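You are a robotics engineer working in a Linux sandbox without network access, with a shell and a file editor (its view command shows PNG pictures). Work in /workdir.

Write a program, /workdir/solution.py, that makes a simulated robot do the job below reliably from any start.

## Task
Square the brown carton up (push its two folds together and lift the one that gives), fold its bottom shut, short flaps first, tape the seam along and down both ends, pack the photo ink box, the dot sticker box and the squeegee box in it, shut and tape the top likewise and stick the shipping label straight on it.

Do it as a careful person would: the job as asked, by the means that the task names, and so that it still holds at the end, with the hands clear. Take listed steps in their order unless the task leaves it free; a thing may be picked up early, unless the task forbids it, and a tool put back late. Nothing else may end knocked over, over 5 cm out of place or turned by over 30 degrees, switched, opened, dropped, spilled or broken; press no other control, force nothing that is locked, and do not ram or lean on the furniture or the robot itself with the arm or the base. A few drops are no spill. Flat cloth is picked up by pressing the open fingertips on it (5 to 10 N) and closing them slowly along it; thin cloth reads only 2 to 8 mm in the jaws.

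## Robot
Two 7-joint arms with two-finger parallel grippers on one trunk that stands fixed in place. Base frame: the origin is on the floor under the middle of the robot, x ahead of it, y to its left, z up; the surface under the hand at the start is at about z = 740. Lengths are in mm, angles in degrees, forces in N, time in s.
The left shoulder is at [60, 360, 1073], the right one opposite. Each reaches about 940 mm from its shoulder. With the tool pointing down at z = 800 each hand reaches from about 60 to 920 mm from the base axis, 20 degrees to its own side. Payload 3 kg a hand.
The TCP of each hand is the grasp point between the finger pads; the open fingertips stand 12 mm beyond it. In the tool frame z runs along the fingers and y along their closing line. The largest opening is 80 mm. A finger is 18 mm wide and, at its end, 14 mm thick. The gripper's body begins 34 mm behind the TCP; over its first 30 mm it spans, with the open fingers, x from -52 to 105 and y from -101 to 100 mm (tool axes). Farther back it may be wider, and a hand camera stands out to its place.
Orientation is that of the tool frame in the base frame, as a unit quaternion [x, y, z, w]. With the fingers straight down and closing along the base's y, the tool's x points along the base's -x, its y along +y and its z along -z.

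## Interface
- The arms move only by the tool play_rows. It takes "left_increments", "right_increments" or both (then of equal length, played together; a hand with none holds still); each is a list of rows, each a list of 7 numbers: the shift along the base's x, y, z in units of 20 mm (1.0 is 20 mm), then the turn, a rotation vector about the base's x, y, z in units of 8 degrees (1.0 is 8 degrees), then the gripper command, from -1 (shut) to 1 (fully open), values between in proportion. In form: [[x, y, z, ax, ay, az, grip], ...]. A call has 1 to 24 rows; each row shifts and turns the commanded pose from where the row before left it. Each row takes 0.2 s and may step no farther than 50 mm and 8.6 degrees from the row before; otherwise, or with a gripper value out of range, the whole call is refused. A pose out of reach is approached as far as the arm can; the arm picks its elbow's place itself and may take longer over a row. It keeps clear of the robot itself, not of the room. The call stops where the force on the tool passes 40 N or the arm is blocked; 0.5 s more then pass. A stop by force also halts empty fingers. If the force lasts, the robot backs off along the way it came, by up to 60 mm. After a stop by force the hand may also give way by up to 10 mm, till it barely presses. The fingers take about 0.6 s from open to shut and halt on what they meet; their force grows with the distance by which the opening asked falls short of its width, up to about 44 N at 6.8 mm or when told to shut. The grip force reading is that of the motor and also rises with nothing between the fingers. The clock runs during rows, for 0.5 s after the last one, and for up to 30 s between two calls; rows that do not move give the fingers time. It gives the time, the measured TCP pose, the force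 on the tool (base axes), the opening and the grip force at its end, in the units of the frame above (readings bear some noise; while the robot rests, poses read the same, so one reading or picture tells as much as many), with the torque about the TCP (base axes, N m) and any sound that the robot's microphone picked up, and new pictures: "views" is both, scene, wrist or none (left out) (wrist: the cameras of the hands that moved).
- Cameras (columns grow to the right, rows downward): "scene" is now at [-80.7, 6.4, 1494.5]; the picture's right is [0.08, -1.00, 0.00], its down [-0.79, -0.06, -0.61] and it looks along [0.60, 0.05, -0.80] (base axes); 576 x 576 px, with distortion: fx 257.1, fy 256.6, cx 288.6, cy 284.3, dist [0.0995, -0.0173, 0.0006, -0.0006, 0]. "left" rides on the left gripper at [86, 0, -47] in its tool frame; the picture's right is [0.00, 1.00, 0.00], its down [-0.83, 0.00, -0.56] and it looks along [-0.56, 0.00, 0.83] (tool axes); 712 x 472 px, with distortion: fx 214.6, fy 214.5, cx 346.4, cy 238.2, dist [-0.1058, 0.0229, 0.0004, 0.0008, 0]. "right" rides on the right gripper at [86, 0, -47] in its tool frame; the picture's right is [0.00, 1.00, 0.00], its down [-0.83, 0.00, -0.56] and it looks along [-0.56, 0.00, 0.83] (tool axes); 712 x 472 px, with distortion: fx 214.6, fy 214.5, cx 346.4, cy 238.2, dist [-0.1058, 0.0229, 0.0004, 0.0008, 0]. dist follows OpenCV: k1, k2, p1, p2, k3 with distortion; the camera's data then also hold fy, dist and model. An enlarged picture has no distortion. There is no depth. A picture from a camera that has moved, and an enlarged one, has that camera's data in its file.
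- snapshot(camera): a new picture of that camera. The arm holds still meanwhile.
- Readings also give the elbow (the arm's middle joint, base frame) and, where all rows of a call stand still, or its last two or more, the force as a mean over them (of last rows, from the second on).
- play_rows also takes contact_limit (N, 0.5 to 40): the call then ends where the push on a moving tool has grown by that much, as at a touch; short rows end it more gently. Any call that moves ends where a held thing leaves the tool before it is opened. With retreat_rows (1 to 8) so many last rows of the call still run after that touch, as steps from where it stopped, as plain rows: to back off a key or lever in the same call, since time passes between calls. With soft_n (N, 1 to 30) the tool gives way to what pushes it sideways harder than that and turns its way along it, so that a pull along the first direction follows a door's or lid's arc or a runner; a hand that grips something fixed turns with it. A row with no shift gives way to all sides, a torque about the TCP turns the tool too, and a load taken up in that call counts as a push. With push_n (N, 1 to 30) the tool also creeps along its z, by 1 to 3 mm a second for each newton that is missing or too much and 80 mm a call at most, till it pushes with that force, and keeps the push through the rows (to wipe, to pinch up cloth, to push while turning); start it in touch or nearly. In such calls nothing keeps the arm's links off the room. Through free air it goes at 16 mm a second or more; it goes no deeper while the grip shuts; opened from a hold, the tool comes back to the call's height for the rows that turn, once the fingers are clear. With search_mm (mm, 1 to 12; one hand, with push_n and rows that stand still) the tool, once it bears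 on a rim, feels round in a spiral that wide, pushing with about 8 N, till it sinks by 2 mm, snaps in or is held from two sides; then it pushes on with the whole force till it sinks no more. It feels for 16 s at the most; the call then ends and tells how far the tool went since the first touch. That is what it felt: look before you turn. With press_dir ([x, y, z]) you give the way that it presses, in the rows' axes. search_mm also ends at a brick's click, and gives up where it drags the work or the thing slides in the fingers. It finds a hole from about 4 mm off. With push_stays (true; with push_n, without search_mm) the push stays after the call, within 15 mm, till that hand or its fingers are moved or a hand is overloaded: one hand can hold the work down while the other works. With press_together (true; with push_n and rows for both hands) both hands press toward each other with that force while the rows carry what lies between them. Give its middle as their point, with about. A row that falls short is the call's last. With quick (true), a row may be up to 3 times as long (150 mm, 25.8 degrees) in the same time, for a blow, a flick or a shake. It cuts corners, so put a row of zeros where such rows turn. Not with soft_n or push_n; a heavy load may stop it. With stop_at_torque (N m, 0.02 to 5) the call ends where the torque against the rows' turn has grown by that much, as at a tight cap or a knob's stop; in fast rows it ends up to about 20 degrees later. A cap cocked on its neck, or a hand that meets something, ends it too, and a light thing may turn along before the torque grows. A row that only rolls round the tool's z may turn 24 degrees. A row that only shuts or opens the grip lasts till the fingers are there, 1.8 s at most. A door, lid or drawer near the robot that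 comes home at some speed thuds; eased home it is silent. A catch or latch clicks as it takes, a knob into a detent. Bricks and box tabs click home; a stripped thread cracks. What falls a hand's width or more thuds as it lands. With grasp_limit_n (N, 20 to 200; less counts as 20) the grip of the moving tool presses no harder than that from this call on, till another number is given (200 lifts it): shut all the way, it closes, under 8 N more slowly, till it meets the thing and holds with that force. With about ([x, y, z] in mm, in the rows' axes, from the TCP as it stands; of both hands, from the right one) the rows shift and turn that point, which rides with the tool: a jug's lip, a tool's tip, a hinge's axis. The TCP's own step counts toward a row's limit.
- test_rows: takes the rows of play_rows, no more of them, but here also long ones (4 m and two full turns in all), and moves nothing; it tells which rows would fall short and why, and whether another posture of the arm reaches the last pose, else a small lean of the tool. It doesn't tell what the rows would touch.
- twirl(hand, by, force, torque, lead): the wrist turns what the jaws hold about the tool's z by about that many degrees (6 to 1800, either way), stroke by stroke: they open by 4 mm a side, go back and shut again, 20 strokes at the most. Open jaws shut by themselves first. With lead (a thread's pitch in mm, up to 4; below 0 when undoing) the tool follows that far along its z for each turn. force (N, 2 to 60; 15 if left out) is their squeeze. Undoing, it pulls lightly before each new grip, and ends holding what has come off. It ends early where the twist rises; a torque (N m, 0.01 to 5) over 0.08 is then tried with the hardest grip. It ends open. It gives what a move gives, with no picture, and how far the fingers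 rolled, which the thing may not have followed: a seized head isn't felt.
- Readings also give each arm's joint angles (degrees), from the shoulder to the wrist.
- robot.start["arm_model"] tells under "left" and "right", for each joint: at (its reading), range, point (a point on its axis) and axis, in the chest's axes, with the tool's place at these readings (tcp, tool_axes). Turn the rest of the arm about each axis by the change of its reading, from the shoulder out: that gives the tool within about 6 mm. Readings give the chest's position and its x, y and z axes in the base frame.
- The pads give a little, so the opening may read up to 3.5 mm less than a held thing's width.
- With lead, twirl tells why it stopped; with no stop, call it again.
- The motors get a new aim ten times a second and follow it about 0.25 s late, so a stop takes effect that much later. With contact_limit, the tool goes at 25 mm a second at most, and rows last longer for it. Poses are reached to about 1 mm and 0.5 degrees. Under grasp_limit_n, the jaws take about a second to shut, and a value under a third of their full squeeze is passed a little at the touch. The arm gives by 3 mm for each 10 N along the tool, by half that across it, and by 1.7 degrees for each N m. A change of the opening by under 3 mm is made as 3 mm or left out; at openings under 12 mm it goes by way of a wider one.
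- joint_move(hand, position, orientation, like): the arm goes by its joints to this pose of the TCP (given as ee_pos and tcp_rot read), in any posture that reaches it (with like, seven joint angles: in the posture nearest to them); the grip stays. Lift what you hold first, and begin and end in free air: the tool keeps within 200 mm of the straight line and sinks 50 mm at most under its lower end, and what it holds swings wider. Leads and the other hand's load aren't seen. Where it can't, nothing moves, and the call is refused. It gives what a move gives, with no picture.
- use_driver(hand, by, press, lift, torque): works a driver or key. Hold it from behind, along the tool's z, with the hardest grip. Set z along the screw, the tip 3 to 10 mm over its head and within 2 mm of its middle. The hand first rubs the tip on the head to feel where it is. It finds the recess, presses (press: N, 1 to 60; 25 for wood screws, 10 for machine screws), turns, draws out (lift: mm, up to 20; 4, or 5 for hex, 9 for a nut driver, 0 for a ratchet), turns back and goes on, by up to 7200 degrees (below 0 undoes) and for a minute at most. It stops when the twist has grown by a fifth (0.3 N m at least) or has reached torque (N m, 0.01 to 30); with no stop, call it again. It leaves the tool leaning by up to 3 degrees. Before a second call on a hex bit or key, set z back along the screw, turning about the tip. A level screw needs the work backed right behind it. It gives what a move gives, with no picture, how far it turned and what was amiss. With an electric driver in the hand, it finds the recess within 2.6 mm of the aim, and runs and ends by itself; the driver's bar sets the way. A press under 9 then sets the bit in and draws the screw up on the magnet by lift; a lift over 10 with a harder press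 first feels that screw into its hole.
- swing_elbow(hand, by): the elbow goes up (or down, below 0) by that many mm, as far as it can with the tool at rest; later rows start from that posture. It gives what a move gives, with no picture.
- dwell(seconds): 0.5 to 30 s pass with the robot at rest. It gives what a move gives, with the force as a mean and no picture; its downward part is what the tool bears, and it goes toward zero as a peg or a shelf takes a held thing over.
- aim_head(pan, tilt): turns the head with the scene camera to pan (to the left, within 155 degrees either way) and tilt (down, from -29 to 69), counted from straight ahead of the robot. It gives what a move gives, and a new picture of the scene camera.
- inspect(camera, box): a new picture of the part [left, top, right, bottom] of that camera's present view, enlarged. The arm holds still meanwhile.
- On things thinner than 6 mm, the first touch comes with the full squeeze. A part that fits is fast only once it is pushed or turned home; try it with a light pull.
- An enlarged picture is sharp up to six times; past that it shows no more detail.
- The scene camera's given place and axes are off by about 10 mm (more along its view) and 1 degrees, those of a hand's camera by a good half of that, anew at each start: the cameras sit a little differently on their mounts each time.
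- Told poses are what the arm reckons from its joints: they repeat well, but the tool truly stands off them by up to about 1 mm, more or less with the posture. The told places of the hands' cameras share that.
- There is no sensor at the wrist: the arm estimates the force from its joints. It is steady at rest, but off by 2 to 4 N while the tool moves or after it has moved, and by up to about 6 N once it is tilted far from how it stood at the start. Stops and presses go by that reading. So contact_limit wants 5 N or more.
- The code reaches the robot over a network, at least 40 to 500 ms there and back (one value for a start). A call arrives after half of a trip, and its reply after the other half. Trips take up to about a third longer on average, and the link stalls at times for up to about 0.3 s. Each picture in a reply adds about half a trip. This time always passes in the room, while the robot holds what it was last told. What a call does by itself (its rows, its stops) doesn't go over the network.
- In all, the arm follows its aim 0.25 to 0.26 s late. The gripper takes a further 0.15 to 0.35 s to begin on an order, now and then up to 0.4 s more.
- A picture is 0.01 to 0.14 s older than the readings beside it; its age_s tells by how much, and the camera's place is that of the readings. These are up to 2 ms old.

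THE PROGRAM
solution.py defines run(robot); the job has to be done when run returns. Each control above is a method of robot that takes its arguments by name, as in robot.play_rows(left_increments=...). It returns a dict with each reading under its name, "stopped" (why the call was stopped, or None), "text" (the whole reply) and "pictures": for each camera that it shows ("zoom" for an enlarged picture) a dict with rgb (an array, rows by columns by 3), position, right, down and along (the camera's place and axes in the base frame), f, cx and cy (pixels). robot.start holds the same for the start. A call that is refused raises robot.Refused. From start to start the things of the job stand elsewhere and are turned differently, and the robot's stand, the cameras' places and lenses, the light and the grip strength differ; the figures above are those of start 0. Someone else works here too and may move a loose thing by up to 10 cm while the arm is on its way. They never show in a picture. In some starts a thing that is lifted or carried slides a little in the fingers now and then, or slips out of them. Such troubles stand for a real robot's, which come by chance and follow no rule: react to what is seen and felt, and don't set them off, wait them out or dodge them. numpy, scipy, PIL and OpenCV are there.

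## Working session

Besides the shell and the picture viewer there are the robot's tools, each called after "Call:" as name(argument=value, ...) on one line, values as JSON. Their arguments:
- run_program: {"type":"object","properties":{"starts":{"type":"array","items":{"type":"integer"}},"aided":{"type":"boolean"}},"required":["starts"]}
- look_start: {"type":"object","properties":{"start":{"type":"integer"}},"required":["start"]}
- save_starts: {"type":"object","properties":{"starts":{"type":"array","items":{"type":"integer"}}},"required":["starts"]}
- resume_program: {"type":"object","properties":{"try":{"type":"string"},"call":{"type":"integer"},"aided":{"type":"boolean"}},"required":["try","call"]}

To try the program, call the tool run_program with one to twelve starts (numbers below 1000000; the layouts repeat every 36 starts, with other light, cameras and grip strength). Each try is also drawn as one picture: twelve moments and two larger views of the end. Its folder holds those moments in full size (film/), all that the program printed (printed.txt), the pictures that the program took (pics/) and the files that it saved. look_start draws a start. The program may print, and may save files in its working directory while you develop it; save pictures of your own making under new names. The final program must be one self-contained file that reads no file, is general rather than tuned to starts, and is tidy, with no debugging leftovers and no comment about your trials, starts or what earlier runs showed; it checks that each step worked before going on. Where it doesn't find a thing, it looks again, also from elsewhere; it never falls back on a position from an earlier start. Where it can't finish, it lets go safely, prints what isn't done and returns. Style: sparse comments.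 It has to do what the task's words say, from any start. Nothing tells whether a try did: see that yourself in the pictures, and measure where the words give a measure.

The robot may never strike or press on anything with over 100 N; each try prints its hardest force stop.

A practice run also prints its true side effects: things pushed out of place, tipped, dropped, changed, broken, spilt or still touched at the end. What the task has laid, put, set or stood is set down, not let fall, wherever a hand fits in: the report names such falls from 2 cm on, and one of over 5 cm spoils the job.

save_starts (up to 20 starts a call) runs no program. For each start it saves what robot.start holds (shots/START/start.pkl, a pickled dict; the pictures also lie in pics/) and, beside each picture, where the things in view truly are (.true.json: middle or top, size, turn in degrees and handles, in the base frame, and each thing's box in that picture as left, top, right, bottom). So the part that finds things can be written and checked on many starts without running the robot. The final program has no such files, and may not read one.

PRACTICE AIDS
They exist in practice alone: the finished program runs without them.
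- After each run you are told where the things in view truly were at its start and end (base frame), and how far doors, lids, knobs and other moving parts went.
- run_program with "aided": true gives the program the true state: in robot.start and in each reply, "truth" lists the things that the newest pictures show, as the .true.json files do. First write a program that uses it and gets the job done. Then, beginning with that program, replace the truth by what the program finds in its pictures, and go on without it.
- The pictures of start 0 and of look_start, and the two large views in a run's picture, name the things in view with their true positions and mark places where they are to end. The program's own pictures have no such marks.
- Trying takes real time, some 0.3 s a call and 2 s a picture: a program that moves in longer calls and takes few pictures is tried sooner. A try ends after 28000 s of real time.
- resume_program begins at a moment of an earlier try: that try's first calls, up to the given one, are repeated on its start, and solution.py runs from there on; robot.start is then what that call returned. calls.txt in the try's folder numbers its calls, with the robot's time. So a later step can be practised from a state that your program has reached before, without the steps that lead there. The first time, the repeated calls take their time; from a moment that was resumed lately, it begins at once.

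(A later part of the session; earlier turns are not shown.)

```bash
cd /workdir; ls -la . src dev; wc -l src/* dev/*.py
```

```text
.:
total 140
drwxr-xr-x 11 agent agent  4096 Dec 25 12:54 .
drwxr-xr-x 22 root  root   4096 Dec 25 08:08 ..
drwxr-xr-x  2 agent agent  4096 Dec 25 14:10 __pycache__
drwxr-xr-x  2 agent agent  4096 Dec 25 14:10 dev
drwxr-xr-x  6 agent agent  4096 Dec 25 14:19 old
-rw-r--r--  1 agent agent 19444 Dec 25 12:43 p.py
-rw-r--r--  1 agent agent  2625 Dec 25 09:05 p_old.py
drwxr-xr-x  2 agent agent  4096 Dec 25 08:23 pics
drwxr-xr-x 72 agent agent  4096 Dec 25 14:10 runs
drwxr-xr-x 42 agent agent  4096 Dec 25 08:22 shots
-rw-r--r--  1 agent agent 57509 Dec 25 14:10 solution.py
drwxr-xr-x  2 agent agent  4096 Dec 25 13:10 src
drwxr-xr-x  2 agent agent  4096 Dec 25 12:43 st
drwxr-xr-x  3 agent agent  4096 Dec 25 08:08 start0
-rw-r--r--  1 agent agent   645 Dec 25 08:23 tab.py

dev:
total 132
drwxr-xr-x  2 agent agent 4096 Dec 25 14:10 .
drwxr-xr-x 11 agent agent 4096 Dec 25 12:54 ..
-rw-r--r--  1 agent agent 6904 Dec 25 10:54 bik.py
-rw-r--r--  1 agent agent  401 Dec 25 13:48 build.py
-rw-r--r--  1 agent agent 4350 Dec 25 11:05 cam.py
-rw-r--r--  1 agent agent 1813 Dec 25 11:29 col.py
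-rw-r--r--  1 agent agent  862 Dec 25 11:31 corners.json
-rw-r--r--  1 agent agent  418 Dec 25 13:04 ed.py
-rw-r--r--  1 agent agent 2369 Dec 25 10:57 fake.py
-rw-r--r--  1 agent agent 9584 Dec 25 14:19 harness.py
-rw-r--r--  1 agent agent 1763 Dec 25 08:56 kin.py
-rw-r--r--  1 agent agent 9104 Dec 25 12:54 layouts.json
-rw-r--r--  1 agent agent  655 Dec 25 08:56 lg.py
-rw-r--r--  1 agent agent 4158 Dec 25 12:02 lib0.py
-rw-r--r--  1 agent agent  839 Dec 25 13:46 looks.py
-rw-r--r--  1 agent agent  162 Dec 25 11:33 mk.sh
-rw-r--r--  1 agent agent  662 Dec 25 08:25 mont.py
-rw-r--r--  1 agent agent 2732 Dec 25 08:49 off.py
-rw-r--r--  1 agent agent 4504 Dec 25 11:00 plan.py
-rw-r--r--  1 agent agent 5796 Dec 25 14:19 sim.py
-rw-r--r--  1 agent agent 1961 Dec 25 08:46 tc.json
-rw-r--r--  1 agent agent 1620 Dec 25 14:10 x_lim.py
-rw-r--r--  1 agent agent 1710 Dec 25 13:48 x_open.py
-rw-r--r--  1 agent agent  106 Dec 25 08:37 z.sh

src:
total 80
drwxr-xr-x  2 agent agent  4096 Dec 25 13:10 .
drwxr-xr-x 11 agent agent  4096 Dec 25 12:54 ..
-rw-r--r--  1 agent agent  3680 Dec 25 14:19 00_base.py
-rw-r--r--  1 agent agent 14110 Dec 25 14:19 10_arm.py
-rw-r--r--  1 agent agent  3670 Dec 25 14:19 20_things.py
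-rw-r--r--  1 agent agent  5553 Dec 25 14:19 30_poses.py
-rw-r--r--  1 agent agent  9063 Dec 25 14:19 40_job.py
-rw-r--r--  1 agent agent  5223 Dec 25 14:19 50_tape.py
-rw-r--r--  1 agent agent 11489 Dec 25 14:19 60_pack.py
-rw-r--r--  1 agent agent  2007 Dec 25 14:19 70_label.py
-rw-r--r--  1 agent agent    24 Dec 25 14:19 90_run.py
    81 src/00_base.py
   217 src/10_arm.py
    60 src/20_things.py
    91 src/30_poses.py
   130 src/40_job.py
    77 src/50_tape.py
   154 src/60_pack.py
    28 src/70_label.py
     2 src/90_run.py
   112 dev/bik.py
     4 dev/build.py
    77 dev/cam.py
    27 dev/col.py
     8 dev/ed.py
    35 dev/fake.py
   140 dev/harness.py
    37 dev/kin.py
     7 dev/lg.py
    70 dev/lib0.py
    15 dev/looks.py
    14 dev/mont.py
    58 dev/off.py
    79 dev/plan.py
    78 dev/sim.py
    27 dev/x_lim.py
    25 dev/x_open.py
  1653 total
```

```bash
cd /workdir; cat src/00_base* src/10_arm*
```

```text
"""Squares up a flat carton, tapes its bottom, packs it, tapes its top and labels it."""
import copy
import itertools
import cv2
import numpy as np
from scipy.spatial.transform import Rotation

TABLE=740.0
HANDS=('left','right')
OTHER={'left':'right','right':'left'}
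SIDE={'left':1,'right':-1}
Z=np.array([0.0,0.0,1.0])

class Trouble(Exception):
    """A step did not go as planned."""

def vec(*values): return np.array(values,float)
def norm(v,axis=-1): return np.linalg.norm(v,axis=axis)
def unit(v): return np.asarray(v,float)/norm(v)
def sin(a): return np.sin(np.radians(a))
def cos(a): return np.cos(np.radians(a))
def heading(a): return vec(cos(a),sin(a),0)
def bearing(v): return float(np.degrees(np.arctan2(v[1],v[0])))
def wrap(a,period=360): return (a+period/2)%period-period/2
def turn(axis,angle): return Rotation.from_rotvec(unit(axis)*np.radians(angle)).as_matrix()
def spin(a): return np.array([[cos(a),-sin(a),0],[sin(a),cos(a),0],[0,0,1]])
def on_table(p): return vec(p[0],p[1],TABLE)

def frame(z,x):
    z=unit(z); x=unit(x-z*np.dot(x,z))
    return np.column_stack([x,np.cross(z,x),z])

def lean(toward,angle,camera_low=True):
    """Fingers down and tipped toward a level direction, closing across it."""
    x=toward*cos(angle)+Z*sin(angle)
    return frame(toward*sin(angle)-Z*cos(angle),-x if camera_low else x)

def tip(point,R,opening=0):
    """The pose whose lowest fingertip corner is level with the point."""
    return point-12*R[:,2]+Z*(9*abs(R[2,0])+(opening/2+14)*abs(R[2,1])),R,opening

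def shifted(pose,by,opening=None): return pose[0]+by,pose[1],pose[2] if opening is None else opening

def ease(n):
    k=np.arange(n); speed=np.minimum(1,np.minimum((k+1)/2,(n-k-0.5)/2.5))
    return np.cumsum(speed)/speed.sum()

class Glide:
    """A straight move; the tool's z swings the short way and the tool rolls about it."""
    def __init__(self,a,b,long_way=False):
        self.p,self.R,self.shift,self.opening=a[0],a[1],b[0]-a[0],b[2]
        axis=np.cross(a[1][:,2],b[1][:,2])
        self.swing=axis/(norm(axis)+1e-12)*np.arctan2(norm(axis),a[1][:,2]@b[1][:,2])
        self.roll=bearing((Rotation.from_rotvec(self.swing).as_matrix()@a[1]).T@b[1][:,0])
        if long_way: self.roll-=360*np.sign(self.roll)
    def at(self,k): return self.p+self.shift*k,Rotation.from_rotvec(self.swing*k).as_matrix()@self.R@spin(self.roll*k),self.opening
    def steps(self,mm,degrees): return max(norm(self.shift)/mm,np.hypot(self.roll,np.degrees(norm(self.swing)))/degrees)

class Box:
    def __init__(self,middle,axes,half): self.middle,self.axes,self.half=middle,axes,np.asarray(half,float)
    def distance(self,points):
        q=abs((points-self.middle)@self.axes)-self.half
        return norm(np.maximum(q,0))+np.minimum(q.max(-1),0)

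def shell(low,high,pitch):
    axes=[np.linspace(a,b,int((b-a)/pitch)+2) for a,b in zip(low,high)]
    points=np.stack(np.meshgrid(*axes),-1).reshape(-1,3)
    return points[((points==low)|(points==high)).any(1)]

FINGER=shell((-9,0,-37),(9,1,12),7)
PALM=np.vstack([shell((-21,-101,-100),(21,101,-35),12),shell((-31,-45,-110),(31,45,-70),15),shell((-52,-15,-85),(-30,15,-48),10),
                shell((75,-14,-85),(105,14,-56),10),shell((21,-6,-80),(75,6,-62),12),
                [44*heading(a)-Z*z for a in range(0,360,20) for z in range(110,230,15)]])

def hand_points(pose):
    finger=FINGER.copy(); finger[:,1]=pose[2]/2+finger[:,1]*np.interp(finger[:,2],[-37,12],[25,14])
    return pose[0]+np.vstack([finger,finger*(1,-1,1),PALM])@pose[1].T

def clearance(poses,boxes):
    points=np.vstack([hand_points(pose) for pose in poses])
    return min([box.distance(points).min() for box in boxes],default=99)

class Arm:
    """Kinematics of one arm for many postures at once, with balls for its bulk."""
    RADII=vec(*[60]*8,35,35,60,60,46,46,46,26,26,26,26,20,20,26,26,50,25)
    EMPTY=np.array([(0,0,-150)]*2)
    def __init__(self,model,chest,side):
        self.side=side; self.zero=np.array(model['at']); self.low,self.high=(np.array(model['range'])+(5.0,-5.0)).T
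        self.points=np.array(model['point'])+chest; self.axes=np.array([unit(a) for a in model['axis']])
        self.tcp=np.array(model['tcp'])+chest; self.tool=Rotation.from_matrix(np.array(model['tool_axes']).T).as_matrix()
        self.load=Arm.EMPTY
        self.cross=[np.cross(np.eye(3),a) for a in self.axes]
        self.seeds=self.low+(self.high-self.low)*np.random.default_rng(0).uniform(0.12,0.88,(90,7))
    def forward(self,q):
        n=len(q); R=np.tile(np.eye(3),(n,1,1)); t=np.zeros((n,3)); points,axes=np.empty((2,n,7,3))
        angle=(q-self.zero)[:,:,None,None]; s,c=sin(angle),1-cos(angle)
        for i,K in enumerate(self.cross):
            points[:,i]=R@self.points[i]+t; axes[:,i]=R@self.axes[i]
            R=R+R@(s[:,i]*K+c[:,i]*(K@K)); t=points[:,i]-R@self.points[i]
        return R@self.tcp+t,R@self.tool,points,axes
    def solve(self,pose,q,rounds):
        """Least joint motion toward a pose; a joint at its end stays there."""
        for k in range(rounds+1):
            state=p,R,points,axes=self.forward(q)
            miss=np.hstack([(pose[0]-p)/1000,Rotation.from_matrix(pose[1]@R.transpose(0,2,1)).as_rotvec()])
            if k==rounds: return q,norm(miss*[1000,1000,1000,300,300,300]),state
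            J=np.concatenate([np.cross(axes,p[:,None]-points)/1000,axes],2)
            for _ in range(2):
                change=(J@np.linalg.solve(J.transpose(0,2,1)@J+1e-5*np.eye(6),miss[...,None]))[...,0]
                stuck=np.where(change>0,q>=self.high,q<=self.low); J[stuck]=0
                if not stuck.any(): break
            q=np.clip(q+np.degrees(change*np.minimum(1,0.4/(abs(change).max(1,keepdims=True)+1e-9))),self.low,self.high)
    def postures(self,pose,q):
        kept=[]; seeds=np.vstack([q,self.seeds])
        for rounds in (22,8):
            found,miss,_=self.solve(pose,seeds,rounds)
            for x in found[(miss<2)&(abs(found[:,[0,2]]).max(1)<140)]:
                if not kept or abs(x-kept).max(1).min()>7: kept.append(x)
            if not kept: break
            seeds=np.repeat(kept,3,0); seeds+=np.random.default_rng(0).normal(0,16,seeds.shape)
        return np.array(kept).reshape(-1,7)
    def balls(self,state):
        p,R,P,W=state; W=W*np.where(np.arange(7)%2,1,-self.side)[:,None]
        C=[P[:,2]-k*W[:,2] for k in (220,150,80)]+[P[:,3]+k*W[:,3] for k in (-60,0,60)]+[P[:,4]-k*W[:,4] for k in (300,220)]
        C+=[P[:,4]-k*W[:,4]-75*W[:,5] for k in (150,80)]+[P[:,5]+k*W[:,5] for k in (-70,10)]+[P[:,6]-k*W[:,6] for k in (160,95,30)]
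        C+=[p+R@vec(0,y,-70) for y in (-75,-25,25,75)]+[p+R@vec(90,0,-68),p+R@vec(-35,0,-68),p+R@vec(0,28,-12),p+R@vec(0,-28,-12)]+[p+R@x for x in self.load]
        return np.stack(C,1)
    def comfort(self,q,state):
        """Degrees left to the joint limits; less where the shoulder is wound up, the arm stretched or the elbow near the table or the head's post."""
        elbow=state[2][:,3]; stretch=norm(state[2][:,5]-state[2][:,1]); limits=4+np.minimum(q-self.low,self.high-q).min(1)
        return np.min([limits,8+(135-abs(q[:,[0,2]]).max(1))/2,720-stretch,q[:,3]-20,(elbow[:,2]-930)/5,(norm(elbow[:,:2]-(-110,0))-160)/3],0)
    def spare(self,pose):
        """How much farther the wrist could reach."""
        way=pose[0]-210*pose[1][:,2]-self.points[1]; axial=way@pose[1][:,2]
        return 720-np.hypot(axial,np.sqrt(way@way-axial**2)-88)
    def follow(self,poses,q):
        score=np.full(len(q),30.0); trace=[]
        for pose in poses:
            was=q; q,miss,state=self.solve(pose,q,3); trace.append(self.balls(state))
            score=np.min([score,self.comfort(q,state),np.where(miss>3,-50,99),(60-abs(q-was).max(1))/2],0)
        return q,score,np.stack(trace,1)

def apart(a,b):
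    """Score for the gap between two arms' ball traces."""
    a,b,radii=a[...,:-4,:],b[...,:-4,:],Arm.RADII[:-4]
    square=(a*a).sum(-1)[...,None]+(b*b).sum(-1)[...,None,:]-2*a@np.swapaxes(b,-1,-2)
    return ((np.sqrt(abs(square))-radii[:,None]-radii).min((-3,-2,-1))-10)/1.5

def dense(steps,held):
    """Closely spaced poses of both hands along steps, each a dict of poses by hand."""
    path={h:[steps[0].get(h,held[h])] for h in HANDS}
    for step in steps[1:]:
        glides={h:Glide(path[h][-1],step.get(h,path[h][-1])) for h in HANDS}
        n=int(max(g.steps(40,10) for g in glides.values()))+1
        for h,g in glides.items(): path[h]+=[g.at(k/n) for k in range(1,n+1)]
    return path

class Way:
    """One arm's way to the start of a path: a glide or a joint move, and the posture it ends in."""
    def __init__(self,glide,posture,cost,score,transit):
        self.glide,self.posture,self.cost,self.score,self.transit=glide,posture,cost,score,transit
        self.trace=self.end=None

class Plan:
    def __init__(self,score,value,rise,entry,ways,order):
        self.score,self.value,self.rise,self.entry,self.ways,self.order=score,value,rise,entry,ways,order

class Bot:
    """Moves the two arms by absolute poses (place, axes, opening)."""
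    def __init__(self,robot,start):
        self.robot,self.last=robot,robot.start
        self.arm={h:Arm(start['arm_model'][h],np.array(start['chest position']),SIDE[h]) for h in HANDS}
        self.aim={h:self.pose(h) for h in HANDS}
        self.room=[]; self.heard=''
    def pose(self,h): return np.array(self.last[h+'_ee_pos']),Rotation.from_quat(self.last[h+'_tcp_rot']).as_matrix(),self.width(h)
    def width(self,h): return self.last[h+'_grip_width']
    def force(self,h): return np.array(self.last[h+'_wrist_force'])
    def torque(self,h): return np.array(self.last[h+'_torque'])
    def joints(self,h): return np.array(self.last[h+'_joint angles'])
    def balls(self,h): return self.arm[h].balls(self.arm[h].forward(self.joints(h)[None]))[0]

    def play(self,steps,**options):
        """One row for each step. Returns whether a touch, where one is asked for, ended the move."""
        rows={h:[] for h in steps[0]}
        for step in steps:
            for h,(p,R,opening) in step.items():
                twist=Rotation.from_matrix(R@self.aim[h][1].T).as_rotvec(degrees=True)
                rows[h].append(np.r_[(p-self.aim[h][0])/20,twist/8,np.clip(opening/40-1,-1,1)].tolist()); self.aim[h]=p,R,opening
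        for i in range(0,len(steps),24):
            try:
                self.last=self.robot.play_rows(**{h+'_increments':rows[h][i:i+24] for h in rows},**options)
                self.heard+=str(self.last.get('heard',''))
                fault=self.last['stopped'] or next((str(v) for k,v in self.last.items() if 'out of reach' in k),None)
                touched='contact_limit' in options and bool(self.last['stopped']) and 'left the tool' not in fault
            except self.robot.Refused as refusal: fault,touched=str(refusal),False
            if fault:
                for h in rows: self.aim[h]=self.pose(h)[:2]+self.aim[h][2:]
                if touched: return True
                raise Trouble(fault)
        return False
    def sweep(self,glides,step=45,swing=8.4,hold=0,**options):
        need=max(g.steps(step,swing) for g in glides.values()); n=1 if need*step<=6 else 3
        while np.diff(np.r_[0,ease(n)]).max()*need>1: n+=1
        return self.play([{h:g.at(k) for h,g in glides.items()} for k in np.r_[ease(n),np.ones(hold)]],**options)
    def go(self,poses,**options): return self.sweep({h:Glide(self.aim[h],pose) for h,pose in poses.items()},**options)
    def grip(self,h,opening,**options): self.go({h:shifted(self.aim[h],0,opening)},hold=2,**options)

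    def raised(self,h,pose,ceiling):
        lowest=np.r_[hand_points(pose)[:,2],pose[0][2]+self.arm[h].load@pose[1][2]-Arm.RADII[-2:]].min()
        if lowest>=ceiling: return pose
        pose=shifted(pose,Z*(ceiling-lowest)); inward=unit((self.arm[h].points[1]-pose[0])*(1,1,0))
        return shifted(pose,inward*max(0,25-self.arm[h].spare(pose))*1.2)
    def free(self,trace):
        """Score for the gap between ball traces and the room."""
        gap=(trace[...,:15,2]-Arm.RADII[:15]-TABLE).min((-2,-1))
        for box in self.room: gap=np.minimum(gap,(box.distance(trace)-Arm.RADII).min((-2,-1)))
        return gap/1.5
    def ways(self,h,rise,entry,ceiling):
        arm=self.arm[h]; q=self.joints(h)[None]
        if entry is None: return [Way(None,q[0],0,30,self.balls(h)[None].repeat(10,0))]
        up=Glide(self.aim[h],rise); q=arm.follow([up.at(k) for k in np.linspace(0,1,6)],q)[0]; out=[]
        slack=max(0,20-arm.comfort(q,arm.forward(q))[0]); fade=np.linspace(1,0,10)
        for long_way in (False,True):
            glide=Glide(rise,entry,long_way); n=9*(int(glide.steps(40,10)/9)+1)
            if abs(glide.roll)<300:
                end,score,trace=arm.follow([glide.at(k/n) for k in range(n+1)],q)
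                out.append(Way(glide,end[0],long_way,score[0]+min(slack,15)*(score[0]>0),trace[0,::n//9]))
        for end in arm.postures(entry,q):
            line=end+(q-end)*fade[:,None]; state=arm.forward(line)
            out.append(Way(None,end,2+norm(end-q[0])/80,(arm.comfort(line,state)+slack*fade).min(),arm.balls(state)))
        for way in out:
            dip=(way.transit[:,:,2]-Arm.RADII)[:,6:].min()-ceiling
            way.score=min(way.score,self.free(way.transit)+slack,40+dip)
        return out
    def options(self,h,ways,poses):
        ends,scores,traces=self.arm[h].follow(poses,np.array([way.posture for way in ways]))
        for way,end,score,trace in zip(ways,ends,np.minimum(scores,self.free(traces)),traces):
            way.end,way.score,way.trace=end,min(way.score,score),trace
        return ways
    def best_trace(self,h,poses):
        """Score and ball trace of the arm's best posture for a path, from wherever."""
        starts=self.arm[h].postures(poses[0],self.joints(h))
        if not len(starts): return -50,None
        _,scores,traces=self.arm[h].follow(poses,starts); scores=np.minimum(scores,self.free(traces))
        return scores.max(),traces[scores.argmax()]
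    def plan(self,steps,ceiling,later=None):
        """Picks postures for the hands in the first step that last through all steps.

        The hands get there above the ceiling. Later steps are those that the left arm
        goes on to without a break, while the right one starts anew."""
        rise={h:self.raised(h,self.aim[h],ceiling) for h in steps[0]}
        entry={h:self.raised(h,steps[0][h],ceiling) for h in steps[0]}
        path=dense([entry]+steps,self.aim)
        ways={h:self.options(h,self.ways(h,rise.get(h),entry.get(h),ceiling),path[h]) for h in HANDS}
        if later:
            path=dense(later,{h:path[h][-1] for h in HANDS}); right=self.best_trace('right',path['right'])[1]
            _,scores,traces=self.arm['left'].follow(path['left'],np.array([way.end for way in ways['left']]))
            if right is not None: scores=np.minimum(scores,apart(traces,right))
            for way,score in zip(ways['left'],np.minimum(scores,self.free(traces))): way.score=min(way.score,score)
        best=None; shortlist=[sorted(ways[h],key=lambda way:way.cost-min(way.score,20))[:12] for h in HANDS]
        for a,b in itertools.product(*shortlist):
            if best and min(a.score,b.score,20)-a.cost-b.cost<=best.value: continue
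            orders=[(min(apart(a.transit,b.transit[:1]),apart(a.transit[-1:],b.transit),20),HANDS),
                    (min(apart(a.transit[:1],b.transit),apart(a.transit,b.transit[-1:]),20),HANDS[::-1])]
            if a.glide and b.glide: orders.insert(0,(min(apart(a.transit,b.transit),20),None))
            passing,order=max(orders,key=lambda o:o[0])
            score=min(a.score,b.score,passing,apart(a.trace,b.trace)); value=score-a.cost-b.cost
            if not best or value>best.value: best=Plan(score,value,rise,entry,dict(left=a,right=b),order)
        return best
    def enter(self,plan):
        """Takes the hands over the ceiling to above the first step of a plan."""
        if plan is None or plan.score<0: raise Trouble('no posture fits the move')
        if any(norm(plan.rise[h][0]-self.aim[h][0])>1 for h in plan.rise): self.go(plan.rise)
        if plan.order is None: self.sweep({h:plan.ways[h].glide for h in HANDS})
        for h in plan.order or ():
            if plan.ways[h].glide: self.sweep({h:plan.ways[h].glide})
            elif h in plan.entry: self.swing(h,plan.ways[h].posture)
    def swing(self,h,posture,splits=2):
        """A joint move, in parts where the tool would stray far from the straight line or the robot finds no way."""
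        q=self.joints(h); p,R=self.arm[h].forward(np.array([q,(q+posture)/2,posture]))[:2]
        whole=not splits or norm(p[1]-(p[0]+p[2])/2)<140
        if whole:
            try: self.last=self.robot.joint_move(hand=h,position=p[2].tolist(),orientation=Rotation.from_matrix(R[2]).as_quat().tolist(),like=posture.tolist())
            except self.robot.Refused as refusal:
                if not splits: raise Trouble(str(refusal)) from None
                whole=False
        if not whole: self.swing(h,(q+posture)/2,splits-1); self.swing(h,posture,splits-1)
        self.aim[h]=self.pose(h)[:2]+self.aim[h][2:]
        if self.last['stopped']: raise Trouble(self.last['stopped'])
    def best(self,choices,ceiling,good=10):
        """Plans (steps, note) pairs in turn until one is good; returns the best plan and its note."""
        plans=[]
        for steps,note in choices:
            plans.append((self.plan(steps,ceiling),note))
            if plans[-1][0].score>=good: break
        return max(plans,key=lambda x:x[0].score,default=(None,None))
    def spare(self,steps): return min(self.arm[h].spare(pose) for step in steps for h,pose in step.items())
    def ready(self,steps,ceiling): self.enter(self.plan(steps,ceiling)); self.go(steps[0])
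```

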